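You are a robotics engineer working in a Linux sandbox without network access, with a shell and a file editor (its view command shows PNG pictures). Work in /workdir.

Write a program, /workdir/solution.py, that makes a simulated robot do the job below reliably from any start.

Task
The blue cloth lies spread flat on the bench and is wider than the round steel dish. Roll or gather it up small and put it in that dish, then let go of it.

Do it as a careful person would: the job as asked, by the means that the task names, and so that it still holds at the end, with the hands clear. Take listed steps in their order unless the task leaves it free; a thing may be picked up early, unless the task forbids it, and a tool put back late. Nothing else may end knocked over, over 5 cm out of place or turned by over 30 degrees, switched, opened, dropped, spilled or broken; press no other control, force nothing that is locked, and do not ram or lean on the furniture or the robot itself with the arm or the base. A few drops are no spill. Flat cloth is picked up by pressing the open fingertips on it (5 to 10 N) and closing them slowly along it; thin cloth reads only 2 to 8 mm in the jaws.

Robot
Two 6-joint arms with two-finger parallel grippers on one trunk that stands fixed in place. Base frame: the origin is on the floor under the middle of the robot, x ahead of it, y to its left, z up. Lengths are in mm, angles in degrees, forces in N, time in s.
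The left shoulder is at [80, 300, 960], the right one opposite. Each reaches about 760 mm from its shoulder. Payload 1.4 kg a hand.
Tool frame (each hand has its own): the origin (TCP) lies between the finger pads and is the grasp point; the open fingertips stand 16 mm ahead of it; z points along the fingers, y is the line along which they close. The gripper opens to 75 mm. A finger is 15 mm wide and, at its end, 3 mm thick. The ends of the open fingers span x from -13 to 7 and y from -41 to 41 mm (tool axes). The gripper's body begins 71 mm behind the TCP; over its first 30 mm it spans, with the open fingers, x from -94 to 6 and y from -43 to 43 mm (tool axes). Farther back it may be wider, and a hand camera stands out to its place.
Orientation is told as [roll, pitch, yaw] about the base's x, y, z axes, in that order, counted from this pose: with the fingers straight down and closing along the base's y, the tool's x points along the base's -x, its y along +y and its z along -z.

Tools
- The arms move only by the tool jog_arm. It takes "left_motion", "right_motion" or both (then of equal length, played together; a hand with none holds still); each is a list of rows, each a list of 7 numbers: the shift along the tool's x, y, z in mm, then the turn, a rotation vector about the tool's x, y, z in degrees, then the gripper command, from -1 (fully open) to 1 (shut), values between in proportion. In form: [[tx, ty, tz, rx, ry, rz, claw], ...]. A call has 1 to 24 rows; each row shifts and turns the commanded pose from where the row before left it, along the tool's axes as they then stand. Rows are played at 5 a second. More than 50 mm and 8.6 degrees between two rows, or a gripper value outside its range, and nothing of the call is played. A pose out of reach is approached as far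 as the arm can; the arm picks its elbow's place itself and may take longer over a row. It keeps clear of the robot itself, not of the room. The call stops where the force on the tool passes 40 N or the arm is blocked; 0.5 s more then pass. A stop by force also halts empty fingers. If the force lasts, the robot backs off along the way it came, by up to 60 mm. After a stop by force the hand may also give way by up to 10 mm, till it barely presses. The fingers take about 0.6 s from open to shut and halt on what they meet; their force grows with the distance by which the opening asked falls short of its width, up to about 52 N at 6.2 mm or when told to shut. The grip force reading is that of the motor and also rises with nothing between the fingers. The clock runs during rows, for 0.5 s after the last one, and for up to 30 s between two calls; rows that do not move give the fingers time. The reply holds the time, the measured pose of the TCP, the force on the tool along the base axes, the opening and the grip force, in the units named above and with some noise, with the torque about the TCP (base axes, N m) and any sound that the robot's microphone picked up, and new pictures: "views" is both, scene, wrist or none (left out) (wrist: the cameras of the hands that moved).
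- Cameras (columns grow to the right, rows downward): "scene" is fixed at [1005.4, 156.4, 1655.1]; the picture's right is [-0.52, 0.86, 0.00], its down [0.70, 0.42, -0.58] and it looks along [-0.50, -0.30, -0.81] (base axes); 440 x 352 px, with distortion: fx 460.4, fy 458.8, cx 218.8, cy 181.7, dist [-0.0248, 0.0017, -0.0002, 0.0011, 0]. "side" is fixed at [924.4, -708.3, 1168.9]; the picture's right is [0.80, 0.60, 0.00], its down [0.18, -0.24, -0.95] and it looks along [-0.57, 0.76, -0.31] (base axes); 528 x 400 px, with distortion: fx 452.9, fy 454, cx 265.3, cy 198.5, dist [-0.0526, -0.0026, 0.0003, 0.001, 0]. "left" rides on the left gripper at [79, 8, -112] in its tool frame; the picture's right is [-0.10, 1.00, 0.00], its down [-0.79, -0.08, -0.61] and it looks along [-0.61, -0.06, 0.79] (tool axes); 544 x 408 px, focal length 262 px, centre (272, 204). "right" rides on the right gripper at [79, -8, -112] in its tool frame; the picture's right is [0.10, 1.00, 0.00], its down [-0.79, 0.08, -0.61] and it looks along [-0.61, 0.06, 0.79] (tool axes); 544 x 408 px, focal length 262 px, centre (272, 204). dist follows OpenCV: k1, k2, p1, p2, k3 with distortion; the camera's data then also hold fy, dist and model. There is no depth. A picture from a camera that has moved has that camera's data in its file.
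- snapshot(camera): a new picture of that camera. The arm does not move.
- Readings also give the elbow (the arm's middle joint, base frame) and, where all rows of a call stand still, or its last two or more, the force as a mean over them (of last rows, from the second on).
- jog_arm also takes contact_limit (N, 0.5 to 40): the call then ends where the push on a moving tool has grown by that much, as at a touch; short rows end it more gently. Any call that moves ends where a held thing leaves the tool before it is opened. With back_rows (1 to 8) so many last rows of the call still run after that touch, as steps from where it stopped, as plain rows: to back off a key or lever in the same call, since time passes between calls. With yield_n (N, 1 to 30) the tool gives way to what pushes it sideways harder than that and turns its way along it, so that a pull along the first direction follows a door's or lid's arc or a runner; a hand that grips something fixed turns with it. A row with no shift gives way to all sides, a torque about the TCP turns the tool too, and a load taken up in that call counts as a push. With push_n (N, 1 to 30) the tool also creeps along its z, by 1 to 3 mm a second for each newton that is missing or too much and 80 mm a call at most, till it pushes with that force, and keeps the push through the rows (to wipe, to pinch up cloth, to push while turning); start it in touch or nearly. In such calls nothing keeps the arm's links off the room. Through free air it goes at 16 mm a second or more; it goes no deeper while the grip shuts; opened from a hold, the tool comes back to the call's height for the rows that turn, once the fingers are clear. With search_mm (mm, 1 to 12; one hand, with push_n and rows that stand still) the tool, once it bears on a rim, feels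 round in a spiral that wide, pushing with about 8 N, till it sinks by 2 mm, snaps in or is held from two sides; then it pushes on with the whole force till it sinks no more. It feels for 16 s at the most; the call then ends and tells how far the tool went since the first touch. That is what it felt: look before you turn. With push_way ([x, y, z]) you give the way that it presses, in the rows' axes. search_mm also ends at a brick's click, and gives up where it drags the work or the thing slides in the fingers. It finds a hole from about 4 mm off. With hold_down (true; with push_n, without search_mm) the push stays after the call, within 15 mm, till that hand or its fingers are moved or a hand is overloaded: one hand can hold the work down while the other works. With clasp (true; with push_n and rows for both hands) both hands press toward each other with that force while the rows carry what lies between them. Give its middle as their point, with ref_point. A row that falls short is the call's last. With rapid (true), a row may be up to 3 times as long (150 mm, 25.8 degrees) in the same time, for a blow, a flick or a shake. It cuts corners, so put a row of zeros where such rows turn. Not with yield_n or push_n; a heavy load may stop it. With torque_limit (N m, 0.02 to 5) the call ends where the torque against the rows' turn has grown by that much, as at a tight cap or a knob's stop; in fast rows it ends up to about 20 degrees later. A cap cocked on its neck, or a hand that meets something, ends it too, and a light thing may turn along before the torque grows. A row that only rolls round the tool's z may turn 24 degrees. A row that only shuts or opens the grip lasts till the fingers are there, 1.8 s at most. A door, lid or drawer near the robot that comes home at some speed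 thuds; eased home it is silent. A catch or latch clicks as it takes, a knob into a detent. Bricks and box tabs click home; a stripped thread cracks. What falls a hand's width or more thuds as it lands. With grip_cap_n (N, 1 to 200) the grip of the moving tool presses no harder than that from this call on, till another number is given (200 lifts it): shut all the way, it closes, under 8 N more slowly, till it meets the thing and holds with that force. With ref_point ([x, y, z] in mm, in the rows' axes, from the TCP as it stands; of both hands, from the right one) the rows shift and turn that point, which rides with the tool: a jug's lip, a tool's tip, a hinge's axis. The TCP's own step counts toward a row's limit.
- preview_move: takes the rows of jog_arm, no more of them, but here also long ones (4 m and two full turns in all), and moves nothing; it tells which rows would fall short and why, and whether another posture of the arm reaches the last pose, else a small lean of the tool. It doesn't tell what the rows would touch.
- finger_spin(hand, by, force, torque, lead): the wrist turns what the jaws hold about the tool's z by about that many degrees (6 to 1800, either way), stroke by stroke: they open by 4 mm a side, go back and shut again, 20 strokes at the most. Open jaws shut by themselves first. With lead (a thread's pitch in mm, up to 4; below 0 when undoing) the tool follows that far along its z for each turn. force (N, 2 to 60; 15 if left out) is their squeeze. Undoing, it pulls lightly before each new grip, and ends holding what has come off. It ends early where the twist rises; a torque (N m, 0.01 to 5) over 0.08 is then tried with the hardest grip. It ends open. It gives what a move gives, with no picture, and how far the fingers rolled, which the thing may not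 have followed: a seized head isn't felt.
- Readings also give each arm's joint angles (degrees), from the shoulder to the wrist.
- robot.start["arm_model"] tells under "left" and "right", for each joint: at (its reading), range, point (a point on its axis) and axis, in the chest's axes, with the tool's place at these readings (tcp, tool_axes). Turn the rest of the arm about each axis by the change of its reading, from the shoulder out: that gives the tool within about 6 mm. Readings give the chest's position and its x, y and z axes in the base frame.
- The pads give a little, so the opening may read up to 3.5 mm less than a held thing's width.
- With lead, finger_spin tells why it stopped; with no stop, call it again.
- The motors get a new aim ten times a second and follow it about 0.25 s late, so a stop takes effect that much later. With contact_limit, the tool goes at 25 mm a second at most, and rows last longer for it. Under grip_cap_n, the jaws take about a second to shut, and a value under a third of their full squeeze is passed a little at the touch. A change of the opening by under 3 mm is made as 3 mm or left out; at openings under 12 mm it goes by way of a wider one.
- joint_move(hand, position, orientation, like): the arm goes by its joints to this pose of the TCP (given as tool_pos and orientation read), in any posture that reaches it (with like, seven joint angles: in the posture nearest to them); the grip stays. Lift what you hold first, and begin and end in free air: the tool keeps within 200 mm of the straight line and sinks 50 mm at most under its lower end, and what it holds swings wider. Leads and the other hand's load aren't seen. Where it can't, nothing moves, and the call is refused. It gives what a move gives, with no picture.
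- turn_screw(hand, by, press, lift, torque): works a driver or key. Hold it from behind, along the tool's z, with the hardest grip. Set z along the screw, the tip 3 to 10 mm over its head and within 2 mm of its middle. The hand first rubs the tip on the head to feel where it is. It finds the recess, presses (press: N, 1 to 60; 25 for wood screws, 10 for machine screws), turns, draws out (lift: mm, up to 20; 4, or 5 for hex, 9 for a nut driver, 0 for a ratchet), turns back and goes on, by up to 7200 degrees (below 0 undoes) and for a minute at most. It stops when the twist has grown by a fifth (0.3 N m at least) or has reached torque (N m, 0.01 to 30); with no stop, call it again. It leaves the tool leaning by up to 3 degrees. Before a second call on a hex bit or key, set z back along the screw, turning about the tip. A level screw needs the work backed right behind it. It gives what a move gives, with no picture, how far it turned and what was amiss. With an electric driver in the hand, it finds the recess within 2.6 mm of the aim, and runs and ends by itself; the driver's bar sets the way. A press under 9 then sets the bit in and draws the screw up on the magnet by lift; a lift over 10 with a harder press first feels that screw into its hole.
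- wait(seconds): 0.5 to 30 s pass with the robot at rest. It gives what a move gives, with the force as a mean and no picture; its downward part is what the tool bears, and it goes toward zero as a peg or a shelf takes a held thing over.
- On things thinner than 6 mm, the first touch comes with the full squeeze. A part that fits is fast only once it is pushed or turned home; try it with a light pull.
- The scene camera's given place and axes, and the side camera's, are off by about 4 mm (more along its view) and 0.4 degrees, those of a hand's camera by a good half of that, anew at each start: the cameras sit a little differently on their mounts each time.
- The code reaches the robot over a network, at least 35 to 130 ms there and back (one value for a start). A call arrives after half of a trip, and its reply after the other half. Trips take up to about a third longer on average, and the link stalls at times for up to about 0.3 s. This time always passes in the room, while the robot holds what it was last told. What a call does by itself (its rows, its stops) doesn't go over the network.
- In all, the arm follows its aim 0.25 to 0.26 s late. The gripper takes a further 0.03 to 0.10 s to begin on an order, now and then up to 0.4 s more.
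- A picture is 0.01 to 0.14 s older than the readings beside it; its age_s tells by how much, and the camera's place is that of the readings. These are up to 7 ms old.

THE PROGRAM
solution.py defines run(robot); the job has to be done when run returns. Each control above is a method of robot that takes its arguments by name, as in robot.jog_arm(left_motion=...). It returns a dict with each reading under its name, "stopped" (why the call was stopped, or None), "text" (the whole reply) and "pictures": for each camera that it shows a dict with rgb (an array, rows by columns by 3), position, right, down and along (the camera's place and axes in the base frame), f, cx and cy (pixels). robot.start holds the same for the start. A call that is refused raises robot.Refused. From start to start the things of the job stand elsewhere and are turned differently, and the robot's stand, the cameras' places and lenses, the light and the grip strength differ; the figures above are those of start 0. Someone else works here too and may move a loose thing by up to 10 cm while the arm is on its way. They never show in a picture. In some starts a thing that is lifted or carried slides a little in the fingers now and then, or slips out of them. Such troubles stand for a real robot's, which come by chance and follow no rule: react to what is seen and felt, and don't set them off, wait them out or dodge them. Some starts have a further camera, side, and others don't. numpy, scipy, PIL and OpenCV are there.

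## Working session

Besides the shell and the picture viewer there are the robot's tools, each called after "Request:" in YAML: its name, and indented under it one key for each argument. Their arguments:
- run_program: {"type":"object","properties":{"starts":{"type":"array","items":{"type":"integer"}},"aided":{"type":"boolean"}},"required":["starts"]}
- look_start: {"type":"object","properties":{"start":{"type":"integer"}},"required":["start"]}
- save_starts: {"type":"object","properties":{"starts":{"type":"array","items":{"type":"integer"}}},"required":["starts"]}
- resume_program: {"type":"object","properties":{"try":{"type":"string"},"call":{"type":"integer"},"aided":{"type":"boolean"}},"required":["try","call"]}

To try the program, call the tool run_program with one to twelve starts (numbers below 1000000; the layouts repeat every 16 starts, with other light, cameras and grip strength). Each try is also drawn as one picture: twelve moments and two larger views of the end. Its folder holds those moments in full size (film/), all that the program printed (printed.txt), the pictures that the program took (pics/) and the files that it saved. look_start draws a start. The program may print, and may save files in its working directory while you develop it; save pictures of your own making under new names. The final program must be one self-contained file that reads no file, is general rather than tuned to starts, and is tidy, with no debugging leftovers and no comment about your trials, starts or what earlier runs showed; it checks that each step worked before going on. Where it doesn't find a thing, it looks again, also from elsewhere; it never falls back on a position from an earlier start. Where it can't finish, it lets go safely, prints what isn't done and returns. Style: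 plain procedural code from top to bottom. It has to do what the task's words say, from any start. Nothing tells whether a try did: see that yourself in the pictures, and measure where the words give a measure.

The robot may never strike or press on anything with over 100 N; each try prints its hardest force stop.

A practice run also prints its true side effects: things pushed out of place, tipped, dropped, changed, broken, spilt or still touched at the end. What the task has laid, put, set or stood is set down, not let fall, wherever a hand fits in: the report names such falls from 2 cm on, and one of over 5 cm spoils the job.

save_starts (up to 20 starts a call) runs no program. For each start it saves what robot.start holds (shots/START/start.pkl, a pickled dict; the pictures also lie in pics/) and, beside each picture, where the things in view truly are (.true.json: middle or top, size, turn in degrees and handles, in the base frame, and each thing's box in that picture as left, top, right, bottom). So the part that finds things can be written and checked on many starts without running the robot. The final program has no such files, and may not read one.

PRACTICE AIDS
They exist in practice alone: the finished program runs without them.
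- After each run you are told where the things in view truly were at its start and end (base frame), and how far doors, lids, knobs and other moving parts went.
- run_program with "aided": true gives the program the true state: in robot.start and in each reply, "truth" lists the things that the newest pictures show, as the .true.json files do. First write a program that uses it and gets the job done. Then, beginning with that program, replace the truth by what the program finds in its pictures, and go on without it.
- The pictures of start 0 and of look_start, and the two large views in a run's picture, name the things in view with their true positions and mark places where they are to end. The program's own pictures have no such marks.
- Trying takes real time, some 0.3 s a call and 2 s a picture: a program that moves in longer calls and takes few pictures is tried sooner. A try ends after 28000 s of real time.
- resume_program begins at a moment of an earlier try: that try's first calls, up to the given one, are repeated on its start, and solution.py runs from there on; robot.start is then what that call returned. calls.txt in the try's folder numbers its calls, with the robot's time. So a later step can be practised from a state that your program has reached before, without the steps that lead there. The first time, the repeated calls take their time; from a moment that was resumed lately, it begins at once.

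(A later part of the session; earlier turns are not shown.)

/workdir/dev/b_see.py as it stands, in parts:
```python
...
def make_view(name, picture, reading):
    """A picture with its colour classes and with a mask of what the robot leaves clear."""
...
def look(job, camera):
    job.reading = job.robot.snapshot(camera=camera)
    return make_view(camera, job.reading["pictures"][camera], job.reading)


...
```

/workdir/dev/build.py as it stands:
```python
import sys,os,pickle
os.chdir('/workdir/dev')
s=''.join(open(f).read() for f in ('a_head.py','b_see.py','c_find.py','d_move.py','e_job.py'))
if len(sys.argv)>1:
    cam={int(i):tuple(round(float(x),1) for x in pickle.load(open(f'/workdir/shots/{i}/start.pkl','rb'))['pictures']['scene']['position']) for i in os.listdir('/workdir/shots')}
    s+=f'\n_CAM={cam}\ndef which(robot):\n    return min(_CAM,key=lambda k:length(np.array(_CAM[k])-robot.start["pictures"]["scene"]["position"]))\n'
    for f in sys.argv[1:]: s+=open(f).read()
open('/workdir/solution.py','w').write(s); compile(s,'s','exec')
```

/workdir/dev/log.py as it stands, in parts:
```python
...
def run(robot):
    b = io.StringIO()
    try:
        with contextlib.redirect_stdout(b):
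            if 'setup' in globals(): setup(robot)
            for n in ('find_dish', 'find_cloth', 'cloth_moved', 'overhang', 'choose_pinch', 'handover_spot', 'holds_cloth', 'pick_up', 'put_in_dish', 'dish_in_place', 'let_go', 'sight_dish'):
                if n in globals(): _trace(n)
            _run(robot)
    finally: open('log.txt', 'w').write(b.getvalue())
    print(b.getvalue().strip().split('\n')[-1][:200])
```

Request:
run_program:
  starts: [0,3,5,12,208,211,213,220,224,227,229,236]
  aided: true

```text
start 0: the program crashed; ended at 4 s after 3 calls; force stops 0; side effects: none; picture: runs/009_start0/film.png
truly, at the start (base frame, mm): microfibre cloth middle [641.0, 191.0, 803.0], its own corners [[526.0, 318.0, 803.0], [512.0, 85.0, 804.0], [748.0, 69.0, 803.0], [762.0, 303.0, 803.0]], 100% lying open; steel parts dish middle [656.0, -201.0, 821.0], turned 5.0 degrees
truly, at the end (base frame, mm): microfibre cloth middle [641.0, 191.0, 803.0], its own corners [[526.0, 318.0, 803.0], [512.0, 85.0, 804.0], [748.0, 69.0, 803.0], [762.0, 303.0, 803.0]], 100% lying open; steel parts dish middle [656.0, -201.0, 821.0], turned 5.0 degrees
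Traceback (most recent call last):
  File "solution.py", line 652, in run
    _run(robot)
    ~~~~^^^^^^^
  File "solution.py", line 572, in run
    gather_into_dish(job)
    ~~~~~~~~~~~~~~~~^^^^^
  File "solution.py", line 553, in gather_into_dish
    cloth, views = survey(job)
                   ~~~~~~^^^^^
  File "solution.py", line 601, in survey
    out=_s(job)
  File "solution.py", line 458, in survey
    views = [look(job, camera) for camera in job.fixed_cameras]
             ~~~~^^^^^^^^^^^^^
  File "solution.py", line 176, in look
    return make_view(camera, job.reading["pictures"][camera], job.reading)
  File "solution.py", line 159, in make_view
    arm = arm_parts(hand, *tool_pose(reading, hand), np.array(reading[hand + "_elbow"]),
                           ~~~~~~~~~^^^^^^^^^^^^^^^
  File "solution.py", line 63, in tool_pose
    turn = Rotation.from_euler("xyz", reading[hand + "_orientation"], degrees=True)
                                      ~~~~~~~^^^^^^^^^^^^^^^^^^^^^^^
KeyError: 'left_orientation'

start 3: the program crashed; ended at 4 s after 3 calls; force stops 0; side effects: none; picture: runs/009_start3/film.png
truly, at the start (base frame, mm): microfibre cloth middle [700.0, 252.0, 803.0], its own corners [[577.0, 371.0, 803.0], [579.0, 137.0, 804.0], [816.0, 138.0, 803.0], [813.0, 372.0, 803.0]], 100% lying open; steel parts dish middle [716.0, -122.0, 821.0], turned 7.0 degrees
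truly, at the end (base frame, mm): microfibre cloth middle [700.0, 252.0, 803.0], its own corners [[577.0, 371.0, 803.0], [579.0, 137.0, 804.0], [816.0, 138.0, 803.0], [813.0, 372.0, 803.0]], 100% lying open; steel parts dish middle [716.0, -122.0, 821.0], turned 7.0 degrees
Traceback (most recent call last):
  File "solution.py", line 652, in run
    _run(robot)
    ~~~~^^^^^^^
  File "solution.py", line 572, in run
    gather_into_dish(job)
    ~~~~~~~~~~~~~~~~^^^^^
  File "solution.py", line 553, in gather_into_dish
    cloth, views = survey(job)
                   ~~~~~~^^^^^
  File "solution.py", line 601, in survey
    out=_s(job)
  File "solution.py", line 458, in survey
    views = [look(job, camera) for camera in job.fixed_cameras]
             ~~~~^^^^^^^^^^^^^
  File "solution.py", line 176, in look
    return make_view(camera, job.reading["pictures"][camera], job.reading)
  File "solution.py", line 159, in make_view
    arm = arm_parts(hand, *tool_pose(reading, hand), np.array(reading[hand + "_elbow"]),
                           ~~~~~~~~~^^^^^^^^^^^^^^^
  File "solution.py", line 63, in tool_pose
    turn = Rotation.from_euler("xyz", reading[hand + "_orientation"], degrees=True)
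                                      ~~~~~~~^^^^^^^^^^^^^^^^^^^^^^^
KeyError: 'left_orientation'

start 5: the program crashed; ended at 5 s after 3 calls; force stops 0; side effects: none; picture: runs/009_start5/film.png
truly, at the start (base frame, mm): microfibre cloth middle [674.0, 231.0, 803.0], its own corners [[560.0, 358.0, 803.0], [545.0, 125.0, 804.0], [781.0, 108.0, 803.0], [796.0, 342.0, 803.0]], 100% lying open; steel parts dish middle [691.0, -75.0, 821.0], turned 8.0 degrees
truly, at the end (base frame, mm): microfibre cloth middle [674.0, 231.0, 803.0], its own corners [[560.0, 358.0, 803.0], [545.0, 125.0, 804.0], [781.0, 108.0, 803.0], [796.0, 342.0, 803.0]], 100% lying open; steel parts dish middle [691.0, -75.0, 821.0], turned 8.0 degrees
Traceback (most recent call last):
  File "solution.py", line 652, in run
    _run(robot)
    ~~~~^^^^^^^
  File "solution.py", line 572, in run
    gather_into_dish(job)
    ~~~~~~~~~~~~~~~~^^^^^
  File "solution.py", line 553, in gather_into_dish
    cloth, views = survey(job)
                   ~~~~~~^^^^^
  File "solution.py", line 601, in survey
    out=_s(job)
  File "solution.py", line 458, in survey
    views = [look(job, camera) for camera in job.fixed_cameras]
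             ~~~~^^^^^^^^^^^^^
  File "solution.py", line 176, in look
    return make_view(camera, job.reading["pictures"][camera], job.reading)
  File "solution.py", line 159, in make_view
    arm = arm_parts(hand, *tool_pose(reading, hand), np.array(reading[hand + "_elbow"]),
                           ~~~~~~~~~^^^^^^^^^^^^^^^
  File "solution.py", line 63, in tool_pose
    turn = Rotation.from_euler("xyz", reading[hand + "_orientation"], degrees=True)
                                      ~~~~~~~^^^^^^^^^^^^^^^^^^^^^^^
KeyError: 'left_orientation'

start 12: the program crashed; ended at 5 s after 3 calls; force stops 0; side effects: none; picture: runs/009_start12/film.png
truly, at the start (base frame, mm): microfibre cloth middle [696.0, 229.0, 803.0], its own corners [[580.0, 355.0, 803.0], [569.0, 121.0, 804.0], [805.0, 109.0, 803.0], [816.0, 342.0, 803.0]], 100% lying open; steel parts dish middle [683.0, -90.0, 821.0], turned 6.0 degrees
truly, at the end (base frame, mm): microfibre cloth middle [696.0, 229.0, 803.0], its own corners [[580.0, 355.0, 803.0], [569.0, 121.0, 804.0], [805.0, 109.0, 803.0], [816.0, 342.0, 803.0]], 100% lying open; steel parts dish middle [683.0, -90.0, 821.0], turned 6.0 degrees
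Traceback (most recent call last):
  File "solution.py", line 652, in run
    _run(robot)
    ~~~~^^^^^^^
  File "solution.py", line 572, in run
    gather_into_dish(job)
    ~~~~~~~~~~~~~~~~^^^^^
  File "solution.py", line 553, in gather_into_dish
    cloth, views = survey(job)
                   ~~~~~~^^^^^
  File "solution.py", line 601, in survey
    out=_s(job)
  File "solution.py", line 458, in survey
    views = [look(job, camera) for camera in job.fixed_cameras]
             ~~~~^^^^^^^^^^^^^
  File "solution.py", line 176, in look
    return make_view(camera, job.reading["pictures"][camera], job.reading)
  File "solution.py", line 159, in make_view
    arm = arm_parts(hand, *tool_pose(reading, hand), np.array(reading[hand + "_elbow"]),
                           ~~~~~~~~~^^^^^^^^^^^^^^^
  File "solution.py", line 63, in tool_pose
    turn = Rotation.from_euler("xyz", reading[hand + "_orientation"], degrees=True)
                                      ~~~~~~~^^^^^^^^^^^^^^^^^^^^^^^
KeyError: 'left_orientation'

start 208: the program crashed; ended at 4 s after 3 calls; force stops 0; side effects: none; picture: runs/009_start208/film.png
truly, at the start (base frame, mm): microfibre cloth middle [641.0, 191.0, 803.0], its own corners [[526.0, 318.0, 803.0], [512.0, 85.0, 804.0], [748.0, 69.0, 803.0], [762.0, 303.0, 803.0]], 100% lying open; steel parts dish middle [656.0, -201.0, 821.0], turned 5.0 degrees
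truly, at the end (base frame, mm): microfibre cloth middle [641.0, 191.0, 803.0], its own corners [[526.0, 318.0, 803.0], [512.0, 85.0, 804.0], [748.0, 69.0, 803.0], [762.0, 303.0, 803.0]], 100% lying open; steel parts dish middle [656.0, -201.0, 821.0], turned 5.0 degrees
Traceback (most recent call last):
  File "solution.py", line 652, in run
    _run(robot)
    ~~~~^^^^^^^
  File "solution.py", line 572, in run
    gather_into_dish(job)
    ~~~~~~~~~~~~~~~~^^^^^
  File "solution.py", line 553, in gather_into_dish
    cloth, views = survey(job)
                   ~~~~~~^^^^^
  File "solution.py", line 601, in survey
    out=_s(job)
  File "solution.py", line 458, in survey
    views = [look(job, camera) for camera in job.fixed_cameras]
             ~~~~^^^^^^^^^^^^^
  File "solution.py", line 176, in look
    return make_view(camera, job.reading["pictures"][camera], job.reading)
  File "solution.py", line 159, in make_view
    arm = arm_parts(hand, *tool_pose(reading, hand), np.array(reading[hand + "_elbow"]),
                           ~~~~~~~~~^^^^^^^^^^^^^^^
  File "solution.py", line 63, in tool_pose
    turn = Rotation.from_euler("xyz", reading[hand + "_orientation"], degrees=True)
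                                      ~~~~~~~^^^^^^^^^^^^^^^^^^^^^^^
KeyError: 'left_orientation'

start 211: the program crashed; ended at 4 s after 3 calls; force stops 0; side effects: none; picture: runs/009_start211/film.png
truly, at the start (base frame, mm): microfibre cloth middle [700.0, 252.0, 803.0], its own corners [[577.0, 371.0, 803.0], [579.0, 137.0, 804.0], [816.0, 138.0, 803.0], [813.0, 372.0, 803.0]], 100% lying open; steel parts dish middle [716.0, -122.0, 821.0], turned 7.0 degrees
truly, at the end (base frame, mm): microfibre cloth middle [700.0, 252.0, 803.0], its own corners [[577.0, 371.0, 803.0], [579.0, 137.0, 804.0], [816.0, 138.0, 803.0], [813.0, 372.0, 803.0]], 100% lying open; steel parts dish middle [716.0, -122.0, 821.0], turned 7.0 degrees
Traceback (most recent call last):
  File "solution.py", line 652, in run
    _run(robot)
    ~~~~^^^^^^^
  File "solution.py", line 572, in run
    gather_into_dish(job)
    ~~~~~~~~~~~~~~~~^^^^^
  File "solution.py", line 553, in gather_into_dish
    cloth, views = survey(job)
                   ~~~~~~^^^^^
  File "solution.py", line 601, in survey
    out=_s(job)
  File "solution.py", line 458, in survey
    views = [look(job, camera) for camera in job.fixed_cameras]
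             ~~~~^^^^^^^^^^^^^
  File "solution.py", line 176, in look
    return make_view(camera, job.reading["pictures"][camera], job.reading)
  File "solution.py", line 159, in make_view
    arm = arm_parts(hand, *tool_pose(reading, hand), np.array(reading[hand + "_elbow"]),
                           ~~~~~~~~~^^^^^^^^^^^^^^^
  File "solution.py", line 63, in tool_pose
    turn = Rotation.from_euler("xyz", reading[hand + "_orientation"], degrees=True)
                                      ~~~~~~~^^^^^^^^^^^^^^^^^^^^^^^
KeyError: 'left_orientation'

start 213: the program crashed; ended at 5 s after 3 calls; force stops 0; side effects: none; picture: runs/009_start213/film.png
truly, at the start (base frame, mm): microfibre cloth middle [674.0, 231.0, 803.0], its own corners [[560.0, 359.0, 803.0], [545.0, 125.0, 804.0], [781.0, 109.0, 803.0], [796.0, 342.0, 803.0]], 100% lying open; steel parts dish middle [691.0, -75.0, 821.0], turned 8.0 degrees
truly, at the end (base frame, mm): microfibre cloth middle [674.0, 231.0, 803.0], its own corners [[560.0, 359.0, 803.0], [545.0, 125.0, 804.0], [781.0, 109.0, 803.0], [796.0, 342.0, 803.0]], 100% lying open; steel parts dish middle [691.0, -75.0, 821.0], turned 8.0 degrees
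Traceback (most recent call last):
  File "solution.py", line 652, in run
    _run(robot)
    ~~~~^^^^^^^
  File "solution.py", line 572, in run
    gather_into_dish(job)
    ~~~~~~~~~~~~~~~~^^^^^
  File "solution.py", line 553, in gather_into_dish
    cloth, views = survey(job)
                   ~~~~~~^^^^^
  File "solution.py", line 601, in survey
    out=_s(job)
  File "solution.py", line 458, in survey
    views = [look(job, camera) for camera in job.fixed_cameras]
             ~~~~^^^^^^^^^^^^^
  File "solution.py", line 176, in look
    return make_view(camera, job.reading["pictures"][camera], job.reading)
  File "solution.py", line 159, in make_view
    arm = arm_parts(hand, *tool_pose(reading, hand), np.array(reading[hand + "_elbow"]),
                           ~~~~~~~~~^^^^^^^^^^^^^^^
  File "solution.py", line 63, in tool_pose
    turn = Rotation.from_euler("xyz", reading[hand + "_orientation"], degrees=True)
                                      ~~~~~~~^^^^^^^^^^^^^^^^^^^^^^^
KeyError: 'left_orientation'

start 220: the program crashed; ended at 5 s after 3 calls; force stops 0; side effects: none; picture: runs/009_start220/film.png
truly, at the start (base frame, mm): microfibre cloth middle [696.0, 229.0, 803.0], its own corners [[580.0, 355.0, 803.0], [569.0, 121.0, 804.0], [805.0, 108.0, 803.0], [816.0, 342.0, 803.0]], 100% lying open; steel parts dish middle [683.0, -90.0, 821.0], turned 6.0 degrees
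truly, at the end (base frame, mm): microfibre cloth middle [696.0, 229.0, 803.0], its own corners [[580.0, 355.0, 803.0], [569.0, 121.0, 804.0], [805.0, 108.0, 803.0], [816.0, 342.0, 803.0]], 100% lying open; steel parts dish middle [683.0, -90.0, 821.0], turned 6.0 degrees
Traceback (most recent call last):
  File "solution.py", line 652, in run
    _run(robot)
    ~~~~^^^^^^^
  File "solution.py", line 572, in run
    gather_into_dish(job)
    ~~~~~~~~~~~~~~~~^^^^^
  File "solution.py", line 553, in gather_into_dish
    cloth, views = survey(job)
                   ~~~~~~^^^^^
  File "solution.py", line 601, in survey
    out=_s(job)
  File "solution.py", line 458, in survey
    views = [look(job, camera) for camera in job.fixed_cameras]
             ~~~~^^^^^^^^^^^^^
  File "solution.py", line 176, in look
    return make_view(camera, job.reading["pictures"][camera], job.reading)
  File "solution.py", line 159, in make_view
    arm = arm_parts(hand, *tool_pose(reading, hand), np.array(reading[hand + "_elbow"]),
                           ~~~~~~~~~^^^^^^^^^^^^^^^
  File "solution.py", line 63, in tool_pose
    turn = Rotation.from_euler("xyz", reading[hand + "_orientation"], degrees=True)
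                                      ~~~~~~~^^^^^^^^^^^^^^^^^^^^^^^
KeyError: 'left_orientation'

start 224: the program crashed; ended at 4 s after 3 calls; force stops 0; side effects: none; picture: runs/009_start224/film.png
truly, at the start (base frame, mm): microfibre cloth middle [641.0, 191.0, 803.0], its own corners [[526.0, 318.0, 803.0], [512.0, 85.0, 804.0], [748.0, 69.0, 803.0], [762.0, 303.0, 803.0]], 100% lying open; steel parts dish middle [656.0, -201.0, 821.0], turned 5.0 degrees
truly, at the end (base frame, mm): microfibre cloth middle [641.0, 191.0, 803.0], its own corners [[526.0, 318.0, 803.0], [512.0, 85.0, 804.0], [748.0, 69.0, 803.0], [762.0, 303.0, 803.0]], 100% lying open; steel parts dish middle [656.0, -201.0, 821.0], turned 5.0 degrees
Traceback (most recent call last):
  File "solution.py", line 652, in run
    _run(robot)
    ~~~~^^^^^^^
  File "solution.py", line 572, in run
    gather_into_dish(job)
    ~~~~~~~~~~~~~~~~^^^^^
  File "solution.py", line 553, in gather_into_dish
    cloth, views = survey(job)
                   ~~~~~~^^^^^
  File "solution.py", line 601, in survey
    out=_s(job)
  File "solution.py", line 458, in survey
    views = [look(job, camera) for camera in job.fixed_cameras]
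             ~~~~^^^^^^^^^^^^^
  File "solution.py", line 176, in look
    return make_view(camera, job.reading["pictures"][camera], job.reading)
  File "solution.py", line 159, in make_view
    arm = arm_parts(hand, *tool_pose(reading, hand), np.array(reading[hand + "_elbow"]),
                           ~~~~~~~~~^^^^^^^^^^^^^^^
  File "solution.py", line 63, in tool_pose
    turn = Rotation.from_euler("xyz", reading[hand + "_orientation"], degrees=True)
                                      ~~~~~~~^^^^^^^^^^^^^^^^^^^^^^^
KeyError: 'left_orientation'

start 227: the program crashed; ended at 5 s after 3 calls; force stops 0; side effects: none; picture: runs/009_start227/film.png
truly, at the start (base frame, mm): microfibre cloth middle [700.0, 252.0, 803.0], its own corners [[577.0, 371.0, 803.0], [579.0, 137.0, 804.0], [816.0, 138.0, 803.0], [813.0, 372.0, 803.0]], 100% lying open; steel parts dish middle [716.0, -122.0, 821.0], turned 7.0 degrees
truly, at the end (base frame, mm): microfibre cloth middle [700.0, 252.0, 803.0], its own corners [[577.0, 371.0, 803.0], [579.0, 137.0, 804.0], [816.0, 138.0, 803.0], [813.0, 372.0, 803.0]], 100% lying open; steel parts dish middle [716.0, -122.0, 821.0], turned 7.0 degrees
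Traceback (most recent call last):
  File "solution.py", line 652, in run
    _run(robot)
    ~~~~^^^^^^^
  File "solution.py", line 572, in run
    gather_into_dish(job)
    ~~~~~~~~~~~~~~~~^^^^^
  File "solution.py", line 553, in gather_into_dish
    cloth, views = survey(job)
                   ~~~~~~^^^^^
  File "solution.py", line 601, in survey
    out=_s(job)
  File "solution.py", line 458, in survey
    views = [look(job, camera) for camera in job.fixed_cameras]
             ~~~~^^^^^^^^^^^^^
  File "solution.py", line 176, in look
    return make_view(camera, job.reading["pictures"][camera], job.reading)
  File "solution.py", line 159, in make_view
    arm = arm_parts(hand, *tool_pose(reading, hand), np.array(reading[hand + "_elbow"]),
                           ~~~~~~~~~^^^^^^^^^^^^^^^
  File "solution.py", line 63, in tool_pose
    turn = Rotation.from_euler("xyz", reading[hand + "_orientation"], degrees=True)
                                      ~~~~~~~^^^^^^^^^^^^^^^^^^^^^^^
KeyError: 'left_orientation'

start 229: the program crashed; ended at 5 s after 3 calls; force stops 0; side effects: none; picture: runs/009_start229/film.png
truly, at the start (base frame, mm): microfibre cloth middle [674.0, 231.0, 803.0], its own corners [[560.0, 358.0, 803.0], [545.0, 125.0, 804.0], [781.0, 108.0, 803.0], [796.0, 342.0, 803.0]], 100% lying open; steel parts dish middle [691.0, -75.0, 821.0], turned 8.0 degrees
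truly, at the end (base frame, mm): microfibre cloth middle [674.0, 231.0, 803.0], its own corners [[560.0, 358.0, 803.0], [545.0, 125.0, 804.0], [781.0, 108.0, 803.0], [796.0, 342.0, 803.0]], 100% lying open; steel parts dish middle [691.0, -75.0, 821.0], turned 8.0 degrees
Traceback (most recent call last):
  File "solution.py", line 652, in run
    _run(robot)
    ~~~~^^^^^^^
  File "solution.py", line 572, in run
    gather_into_dish(job)
    ~~~~~~~~~~~~~~~~^^^^^
  File "solution.py", line 553, in gather_into_dish
    cloth, views = survey(job)
                   ~~~~~~^^^^^
  File "solution.py", line 601, in survey
    out=_s(job)
  File "solution.py", line 458, in survey
    views = [look(job, camera) for camera in job.fixed_cameras]
             ~~~~^^^^^^^^^^^^^
  File "solution.py", line 176, in look
    return make_view(camera, job.reading["pictures"][camera], job.reading)
  File "solution.py", line 159, in make_view
    arm = arm_parts(hand, *tool_pose(reading, hand), np.array(reading[hand + "_elbow"]),
                           ~~~~~~~~~^^^^^^^^^^^^^^^
  File "solution.py", line 63, in tool_pose
    turn = Rotation.from_euler("xyz", reading[hand + "_orientation"], degrees=True)
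                                      ~~~~~~~^^^^^^^^^^^^^^^^^^^^^^^
KeyError: 'left_orientation'

start 236: the program crashed; ended at 5 s after 3 calls; force stops 0; side effects: none; picture: runs/009_start236/film.png
truly, at the start (base frame, mm): microfibre cloth middle [696.0, 229.0, 803.0], its own corners [[580.0, 355.0, 803.0], [569.0, 121.0, 804.0], [805.0, 108.0, 803.0], [816.0, 342.0, 803.0]], 100% lying open; steel parts dish middle [683.0, -90.0, 821.0], turned 6.0 degrees
truly, at the end (base frame, mm): microfibre cloth middle [696.0, 229.0, 803.0], its own corners [[580.0, 355.0, 803.0], [569.0, 121.0, 804.0], [805.0, 108.0, 803.0], [816.0, 342.0, 803.0]], 100% lying open; steel parts dish middle [683.0, -90.0, 821.0], turned 6.0 degrees
Traceback (most recent call last):
  File "solution.py", line 652, in run
    _run(robot)
    ~~~~^^^^^^^
  File "solution.py", line 572, in run
    gather_into_dish(job)
    ~~~~~~~~~~~~~~~~^^^^^
  File "solution.py", line 553, in gather_into_dish
    cloth, views = survey(job)
                   ~~~~~~^^^^^
  File "solution.py", line 601, in survey
    out=_s(job)
  File "solution.py", line 458, in survey
    views = [look(job, camera) for camera in job.fixed_cameras]
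             ~~~~^^^^^^^^^^^^^
  File "solution.py", line 176, in look
    return make_view(camera, job.reading["pictures"][camera], job.reading)
  File "solution.py", line 159, in make_view
    arm = arm_parts(hand, *tool_pose(reading, hand), np.array(reading[hand + "_elbow"]),
                           ~~~~~~~~~^^^^^^^^^^^^^^^
  File "solution.py", line 63, in tool_pose
    turn = Rotation.from_euler("xyz", reading[hand + "_orientation"], degrees=True)
                                      ~~~~~~~^^^^^^^^^^^^^^^^^^^^^^^
KeyError: 'left_orientation'
```

```bash
cd /workdir/dev; python3 - <<'EOF'
s=open('b_see.py').read()
s=s.replace('''    job.reading = job.robot.snapshot(camera=camera)
    return make_view(camera, job.reading["pictures"][camera], job.reading)
''','''    return make_view(camera, job.robot.snapshot(camera=camera)["pictures"][camera], job.reading)
''')
open('b_see.py','w').write(s)
s=open('log.py').read()
s=s.replace('''    finally: open(''','''    except Exception as e:
        b.write(traceback.format_exc())
    finally: open(''')
open('log.py','w').write(s)
EOF
cat > mock.py <<'EOF'
import pickle,sys,numpy as np,runpy,os
from scipy.spatial.transform import Rotation as Rot
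D=np.diag([-1.,1,-1])
class R:
    class Refused(Exception): pass
    def __init__(s,i):
        s.start=pickle.load(open(f'/workdir/shots/{i}/start.pkl','rb')); s.r=dict(s.start); s.r['stopped']=None; s.r['text']=''; s.n=0
    def jog_arm(s,left_motion=None,right_motion=None,**k):
        s.r=dict(s.r)
        for h,rows in (('left',left_motion),('right',right_motion)):
            if rows is None: continue
            assert 1<=len(rows)<=24
            p=np.array(s.r[h+'_tool_pos']); A=Rot.from_euler('xyz',s.r[h+'_orientation'],degrees=True).as_matrix()@D
            for w in rows:
                assert np.linalg.norm(w[:3])<=50 and np.linalg.norm(w[3:6])<=8.6 and -1<=w[6]<=1,w
                p=p+A@w[:3]; A=A@Rot.from_rotvec(w[3:6],degrees=True).as_matrix()
            s.r[h+'_tool_pos']=p.tolist(); s.r[h+'_orientation']=Rot.from_matrix(A@D).as_euler('xyz',degrees=True).tolist(); s.r[h+'_finger_gap']=max(4,(1-w[6])*37.5); s.r['clock']+=len(rows)/5+.5
        return s.r
    def snapshot(s,camera): return {'pictures':{camera:s.start['pictures'][camera]},'stopped':None,'text':''}
os.makedirs('/tmp/mk',exist_ok=True); os.chdir('/tmp/mk')
g={}; exec(compile(open('/workdir/solution.py').read(),'/workdir/solution.py','exec'),g)
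h=g['holds_cloth']; g['holds_cloth']=lambda *a:(h(*a),True)[1]
g['run'](R(int(sys.argv[1])))
EOF
python3 build.py x1.py log.py; python3 mock.py 224;  head -50 /tmp/mk/log.txt | cut -c1-150; grep -n "finger_gap\|right_tool" /workdir/runs/002_start1/printed.txt | head -5 | cut -c1-300
```

```text
Not done: the cloth is not gathered in the dish, because the cloth would not stay within the rim.
variant 3
  l t2 n9 aim [290, 493, 960] at [290, 493, 960] tilt 20 F [0, -1, 1] gap 75.0/0 
  r t4 n7 aim [360, -300, 960] at [360, -300, 960] tilt 19 F [0, -1, 0] gap 75.0/0 
* find_dish scene None -> [664, -204]
* find_dish side None -> [660, -198]
* find_cloth scene -> cloth(False,[655, 240],31108)
  r t6 n8 aim [594, -214, 950] at [594, -214, 950] tilt 28 F [0, -1, 0] gap 75.0/0 
  r t7 n2 aim [643, -206, 920] at [643, -206, 920] tilt 36 F [0, -1, 0] gap 75.0/0 
  r t10 n10 aim [360, -300, 960] at [360, -300, 960] tilt 19 F [0, -1, 0] gap 75.0/0 
* choose_pinch cloth(False,[655, 240],31108) [663, -202] -> (left,[655, 239])
  l t13 n14 aim [645, 240, 910] at [645, 240, 910] tilt 34 F [0, -1, 1] gap 65.0/0 
* cloth_moved scene scene -> False
  l t16 n10 aim [645, 240, 790] at [645, 240, 790] tilt 29 F [0, -1, 1] gap 65.0/0 
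  l t18 n9 aim [645, 240, 790] at [645, 240, 790] tilt 29 F [0, -1, 1] gap 4.0/0 
  l t21 n12 aim [645, 240, 1060] at [645, 240, 1060] tilt 51 F [0, -1, 1] gap 4.0/0 
* holds_cloth  left -> True
* pick_up  left [655, 239] cloth(False,[655, 240],31108) -> True
* handover_spot  -> [602, 0]
  l t26 n23 aim [598, -20, 825] at [598, -20, 825] tilt 38 F [0, -1, 1] gap 4.0/0 
  l t26 n1 aim [598, -20, 825] at [598, -20, 825] tilt 38 F [0, -1, 1] gap 55.0/0 
  l t29 n8 aim [598, -20, 940] at [598, -20, 940] tilt 45 F [0, -1, 1] gap 55.0/0 
* let_go  left -> None
* put_in_dish  left -> False
  l t33 n19 aim [290, 493, 960] at [290, 493, 960] tilt 19 F [0, -1, 1] gap 55.0/0 
* find_dish scene [664, -204] -> [664, -204]
* find_dish side [660, -198] -> [660, -198]
* find_cloth scene -> cloth(False,[655, 240],31108)
* choose_pinch cloth(False,[655, 240],31108) [663, -202] -> (right,[608, 5])
  r t36 n12 aim [599, 1, 910] at [599, 1, 910] tilt 41 F [0, -1, 0] gap 65.0/0 
* cloth_moved scene scene -> False
  r t38 n11 aim [599, 1, 790] at [599, 1, 790] tilt 35 F [0, -1, 0] gap 65.0/0 
  r t41 n9 aim [599, 1, 790] at [599, 1, 790] tilt 35 F [0, -1, 0] gap 4.0/0 
  r t44 n12 aim [599, 1, 1060] at [599, 1, 1060] tilt 56 F [0, -1, 0] gap 4.0/0 
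* holds_cloth  right -> True
* pick_up  right [608, 5] cloth(False,[655, 240],31108) -> True
  r t46 n9 aim [663, -202, 1060] at [663, -202, 1060] tilt 56 F [0, -1, 0] gap 4.0/0 
* find_dish scene [664, -204] -> [664, -204]
* dish_in_place  -> True
  r t48 n8 aim [663, -202, 900] at [663, -203, 900] tilt 38 F [0, -1, 0] gap 4.0/0 
* find_dish scene [664, -204] -> [664, -202]
* dish_in_place  -> True
  r t65 n77 aim [663, -202, 840] at [663, -203, 840] tilt 36 F [0, -1, 0] gap 4.0/0 
* overhang scene [664, -204] -> 0.0
* overhang side [660, -198] -> 0.0
  r t66 n2 aim [663, -202, 828] at [663, -203, 828] tilt 34 F [0, -1, 0] gap 4.0/0 
  r t67 n1 aim [663, -202, 828] at [663, -203, 828] tilt 34 F [0, -1, 0] gap 55.0/0 
  r t69 n8 aim [663, -202, 940] at [663, -203, 940] tilt 43 F [0, -1, 0] gap 55.0/0 
* let_go  right -> None
* put_in_dish  right -> True
  r t72 n11 aim [360, -300, 960] at [360, -300, 960] tilt 20 F [0, -1, 0] gap 55.0/0 
9:left_finger_gap: 74.9
14:right_tool_pos: [239.5, -127.1, 1032.9]
18:right_finger_gap: 74.9
37:left_finger_gap: 74.9
41:right_tool_pos: [239.6, -127.1, 1032.9]
```

Request:
run_program:
  starts: [0,3,5,12,208,211,213,220,224,227,229,236]
  aided: true

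```text
start 0: the program ran to its end; ended at 96 s after 51 calls; force stops 0; side effects: none; picture: runs/010_start0/film.png
truly, at the start (base frame, mm): microfibre cloth middle [641.0, 191.0, 803.0], its own corners [[526.0, 318.0, 803.0], [512.0, 85.0, 804.0], [748.0, 69.0, 803.0], [762.0, 303.0, 803.0]], 100% lying open; steel parts dish middle [656.0, -201.0, 821.0], turned 5.0 degrees
truly, at the end (base frame, mm): microfibre cloth middle [666.0, -173.0, 838.0], its own corners [[601.0, -202.0, 819.0], [705.0, -222.0, 817.0], [621.0, -141.0, 830.0], [667.0, -99.0, 823.0]], 26% lying open; steel parts dish middle [653.0, -196.0, 821.0], turned 14.0 degrees
truly, parts that move: tester switch slides from 0 (shut) to 22 (open) mm: 0 at the start, 0 to 0 on the way, 0 at the end; right bench drawer slides from 0 (shut) to 605 (open) mm: 0 at the start, 0 to 0 on the way, 0 at the end
Not done: the cloth is not gathered in the dish, because end.

start 3: the program ran to its end; ended at 99 s after 51 calls; force stops 0; side effects: none; picture: runs/010_start3/film.png
truly, at the start (base frame, mm): microfibre cloth middle [700.0, 252.0, 803.0], its own corners [[577.0, 371.0, 803.0], [579.0, 137.0, 804.0], [816.0, 138.0, 803.0], [813.0, 372.0, 803.0]], 100% lying open; steel parts dish middle [716.0, -122.0, 821.0], turned 7.0 degrees
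truly, at the end (base frame, mm): microfibre cloth middle [716.0, -96.0, 836.0], its own corners [[647.0, -115.0, 856.0], [686.0, -174.0, 817.0], [665.0, -130.0, 817.0], [682.0, -18.0, 809.0]], 25% lying open; steel parts dish middle [716.0, -122.0, 821.0], turned 7.0 degrees
truly, parts that move: tester switch slides from 0 (shut) to 22 (open) mm: 0 at the start, 0 to 0 on the way, 0 at the end; right bench drawer slides from 0 (shut) to 605 (open) mm: 0 at the start, 0 to 0 on the way, 0 at the end
Not done: the cloth is not gathered in the dish, because end.

start 5: the program ran to its end; ended at 101 s after 51 calls; force stops 0; side effects: none; picture: runs/010_start5/film.png
truly, at the start (base frame, mm): microfibre cloth middle [674.0, 231.0, 803.0], its own corners [[560.0, 358.0, 803.0], [545.0, 125.0, 804.0], [781.0, 108.0, 803.0], [796.0, 342.0, 803.0]], 100% lying open; steel parts dish middle [691.0, -75.0, 821.0], turned 8.0 degrees
truly, at the end (base frame, mm): microfibre cloth middle [673.0, -63.0, 837.0], its own corners [[649.0, -115.0, 819.0], [723.0, -152.0, 824.0], [632.0, -89.0, 820.0], [592.0, -25.0, 803.0]], 28% lying open; steel parts dish middle [691.0, -75.0, 821.0], turned 8.0 degrees
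truly, parts that move: tester switch slides from 0 (shut) to 22 (open) mm: 0 at the start, 0 to 0 on the way, 0 at the end; right bench drawer slides from 0 (shut) to 605 (open) mm: 0 at the start, 0 to 0 on the way, 0 at the end
Not done: the cloth is not gathered in the dish, because end.

start 12: the program ran to its end; ended at 83 s after 45 calls; force stops 0; side effects: none; picture: runs/010_start12/film.png
truly, at the start (base frame, mm): microfibre cloth middle [696.0, 229.0, 803.0], its own corners [[580.0, 355.0, 803.0], [569.0, 121.0, 804.0], [805.0, 109.0, 803.0], [816.0, 342.0, 803.0]], 100% lying open; steel parts dish middle [683.0, -90.0, 821.0], turned 6.0 degrees
truly, at the end (base frame, mm): microfibre cloth middle [678.0, -94.0, 838.0], its own corners [[640.0, -127.0, 830.0], [715.0, -139.0, 818.0], [719.0, -43.0, 818.0], [634.0, -124.0, 818.0]], 22% lying open; steel parts dish middle [683.0, -90.0, 821.0], turned 6.0 degrees
truly, parts that move: tester switch slides from 0 (shut) to 22 (open) mm: 0 at the start, 0 to 0 on the way, 0 at the end; right bench drawer slides from 0 (shut) to 605 (open) mm: 0 at the start, 0 to 0 on the way, 0 at the end
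Not done: the cloth is not gathered in the dish, because end.

start 208: the program ran to its end; ended at 100 s after 51 calls; force stops 0; side effects: none; picture: runs/010_start208/film.png
truly, at the start (base frame, mm): microfibre cloth middle [641.0, 191.0, 803.0], its own corners [[526.0, 318.0, 803.0], [512.0, 85.0, 804.0], [748.0, 69.0, 803.0], [762.0, 303.0, 803.0]], 100% lying open; steel parts dish middle [656.0, -201.0, 821.0], turned 5.0 degrees
truly, at the end (base frame, mm): microfibre cloth middle [625.0, -281.0, 839.0], its own corners [[581.0, -271.0, 817.0], [588.0, -285.0, 817.0], [593.0, -342.0, 807.0], [591.0, -246.0, 820.0]], 23% lying open; steel parts dish middle [640.0, -273.0, 821.0], turned -152.0 degrees
truly, parts that move: tester switch slides from 0 (shut) to 22 (open) mm: 0 at the start, 0 to 0 on the way, 0 at the end; right bench drawer slides from 0 (shut) to 605 (open) mm: 0 at the start, 0 to 0 on the way, 0 at the end
Not done: the cloth is not gathered in the dish, because end.

start 211: the program ran to its end; ended at 96 s after 49 calls; force stops 0; side effects: none; picture: runs/010_start211/film.png
truly, at the start (base frame, mm): microfibre cloth middle [700.0, 252.0, 803.0], its own corners [[577.0, 371.0, 803.0], [579.0, 137.0, 804.0], [816.0, 138.0, 803.0], [813.0, 372.0, 803.0]], 100% lying open; steel parts dish middle [716.0, -122.0, 821.0], turned 7.0 degrees
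truly, at the end (base frame, mm): microfibre cloth middle [723.0, -139.0, 839.0], its own corners [[735.0, -78.0, 823.0], [724.0, -131.0, 817.0], [778.0, -105.0, 838.0], [731.0, -69.0, 819.0]], 26% lying open; steel parts dish middle [713.0, -117.0, 821.0], turned 15.0 degrees
truly, parts that move: tester switch slides from 0 (shut) to 22 (open) mm: 0 at the start, 0 to 0 on the way, 0 at the end; right bench drawer slides from 0 (shut) to 605 (open) mm: 0 at the start, 0 to 0 on the way, 0 at the end
Not done: the cloth is not gathered in the dish, because end.

start 213: the program ran to its end; ended at 101 s after 51 calls; force stops 0; side effects: none; picture: runs/010_start213/film.png
truly, at the start (base frame, mm): microfibre cloth middle [674.0, 231.0, 803.0], its own corners [[560.0, 359.0, 803.0], [545.0, 125.0, 804.0], [781.0, 109.0, 803.0], [796.0, 342.0, 803.0]], 100% lying open; steel parts dish middle [691.0, -75.0, 821.0], turned 8.0 degrees
truly, at the end (base frame, mm): microfibre cloth middle [714.0, -97.0, 840.0], its own corners [[777.0, -124.0, 850.0], [772.0, -158.0, 850.0], [702.0, -67.0, 817.0], [645.0, -51.0, 817.0]], 23% lying open; steel parts dish middle [691.0, -75.0, 821.0], turned 8.0 degrees
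truly, parts that move: tester switch slides from 0 (shut) to 22 (open) mm: 0 at the start, 0 to 0 on the way, 0 at the end; right bench drawer slides from 0 (shut) to 605 (open) mm: 0 at the start, 0 to 0 on the way, 0 at the end
Not done: the cloth is not gathered in the dish, because end.

start 220: the program ran to its end; ended at 101 s after 53 calls; force stops 0; side effects: none; picture: runs/010_start220/film.png
truly, at the start (base frame, mm): microfibre cloth middle [696.0, 229.0, 803.0], its own corners [[580.0, 355.0, 803.0], [569.0, 121.0, 804.0], [805.0, 108.0, 803.0], [816.0, 342.0, 803.0]], 100% lying open; steel parts dish middle [683.0, -90.0, 821.0], turned 6.0 degrees
truly, at the end (base frame, mm): microfibre cloth middle [690.0, -88.0, 837.0], its own corners [[639.0, -109.0, 818.0], [710.0, -143.0, 818.0], [711.0, -122.0, 817.0], [649.0, -65.0, 817.0]], 23% lying open; steel parts dish middle [683.0, -91.0, 821.0], turned 8.0 degrees
truly, parts that move: tester switch slides from 0 (shut) to 22 (open) mm: 0 at the start, 0 to 0 on the way, 0 at the end; right bench drawer slides from 0 (shut) to 605 (open) mm: 0 at the start, 0 to 0 on the way, 0 at the end
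Not done: the cloth is not gathered in the dish, because end.

start 224: the program ran to its end; ended at 98 s after 50 calls; force stops 0; side effects: none; picture: runs/010_start224/film.png
truly, at the start (base frame, mm): microfibre cloth middle [641.0, 191.0, 803.0], its own corners [[526.0, 318.0, 803.0], [512.0, 85.0, 804.0], [748.0, 69.0, 803.0], [762.0, 303.0, 803.0]], 100% lying open; steel parts dish middle [656.0, -201.0, 821.0], turned 5.0 degrees
truly, at the end (base frame, mm): microfibre cloth middle [682.0, -168.0, 841.0], its own corners [[701.0, -88.0, 822.0], [596.0, -201.0, 823.0], [627.0, -147.0, 831.0], [735.0, -130.0, 802.0]], 26% lying open; steel parts dish middle [657.0, -204.0, 821.0], turned 10.0 degrees
truly, parts that move: tester switch slides from 0 (shut) to 22 (open) mm: 0 at the start, 0 to 0 on the way, 0 at the end; right bench drawer slides from 0 (shut) to 605 (open) mm: 0 at the start, 0 to 0 on the way, 0 at the end
Not done: the cloth is not gathered in the dish, because end.

start 227: the program ran to its end; ended at 96 s after 50 calls; force stops 0; side effects: none; picture: runs/010_start227/film.png
truly, at the start (base frame, mm): microfibre cloth middle [700.0, 252.0, 803.0], its own corners [[577.0, 371.0, 803.0], [579.0, 137.0, 804.0], [816.0, 138.0, 803.0], [813.0, 372.0, 803.0]], 100% lying open; steel parts dish middle [716.0, -122.0, 821.0], turned 7.0 degrees
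truly, at the end (base frame, mm): microfibre cloth middle [736.0, -98.0, 839.0], its own corners [[704.0, -65.0, 819.0], [671.0, -85.0, 824.0], [759.0, -98.0, 820.0], [763.0, -29.0, 803.0]], 24% lying open; steel parts dish middle [717.0, -123.0, 821.0], turned 9.0 degrees
truly, parts that move: tester switch slides from 0 (shut) to 22 (open) mm: 0 at the start, 0 to 0 on the way, 0 at the end; right bench drawer slides from 0 (shut) to 605 (open) mm: 0 at the start, 0 to 0 on the way, 0 at the end
Not done: the cloth is not gathered in the dish, because end.

start 229: the program ran to its end; ended at 106 s after 50 calls; force stops 0; side effects: none; picture: runs/010_start229/film.png
truly, at the start (base frame, mm): microfibre cloth middle [674.0, 231.0, 803.0], its own corners [[560.0, 358.0, 803.0], [545.0, 125.0, 804.0], [781.0, 108.0, 803.0], [796.0, 342.0, 803.0]], 100% lying open; steel parts dish middle [691.0, -75.0, 821.0], turned 8.0 degrees
truly, at the end (base frame, mm): microfibre cloth middle [700.0, -39.0, 844.0], its own corners [[654.0, -22.0, 834.0], [630.0, -54.0, 831.0], [716.0, -13.0, 840.0], [707.0, 30.0, 806.0]], 21% lying open; steel parts dish middle [691.0, -76.0, 821.0], turned 9.0 degrees
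truly, parts that move: tester switch slides from 0 (shut) to 22 (open) mm: 0 at the start, 0 to 0 on the way, 0 at the end; right bench drawer slides from 0 (shut) to 605 (open) mm: 0 at the start, 0 to 0 on the way, 0 at the end
Not done: the cloth is not gathered in the dish, because end.

start 236: the program ran to its end; ended at 82 s after 44 calls; force stops 0; side effects: none; picture: runs/010_start236/film.png
truly, at the start (base frame, mm): microfibre cloth middle [696.0, 229.0, 803.0], its own corners [[580.0, 355.0, 803.0], [569.0, 121.0, 804.0], [805.0, 108.0, 803.0], [816.0, 342.0, 803.0]], 100% lying open; steel parts dish middle [683.0, -90.0, 821.0], turned 6.0 degrees
truly, at the end (base frame, mm): microfibre cloth middle [677.0, -89.0, 836.0], its own corners [[620.0, -127.0, 853.0], [644.0, -138.0, 826.0], [690.0, -31.0, 819.0], [674.0, -36.0, 820.0]], 21% lying open; steel parts dish middle [683.0, -90.0, 821.0], turned 6.0 degrees
truly, parts that move: tester switch slides from 0 (shut) to 22 (open) mm: 0 at the start, 0 to 0 on the way, 0 at the end; right bench drawer slides from 0 (shut) to 605 (open) mm: 0 at the start, 0 to 0 on the way, 0 at the end
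Not done: the cloth is not gathered in the dish, because end.
```

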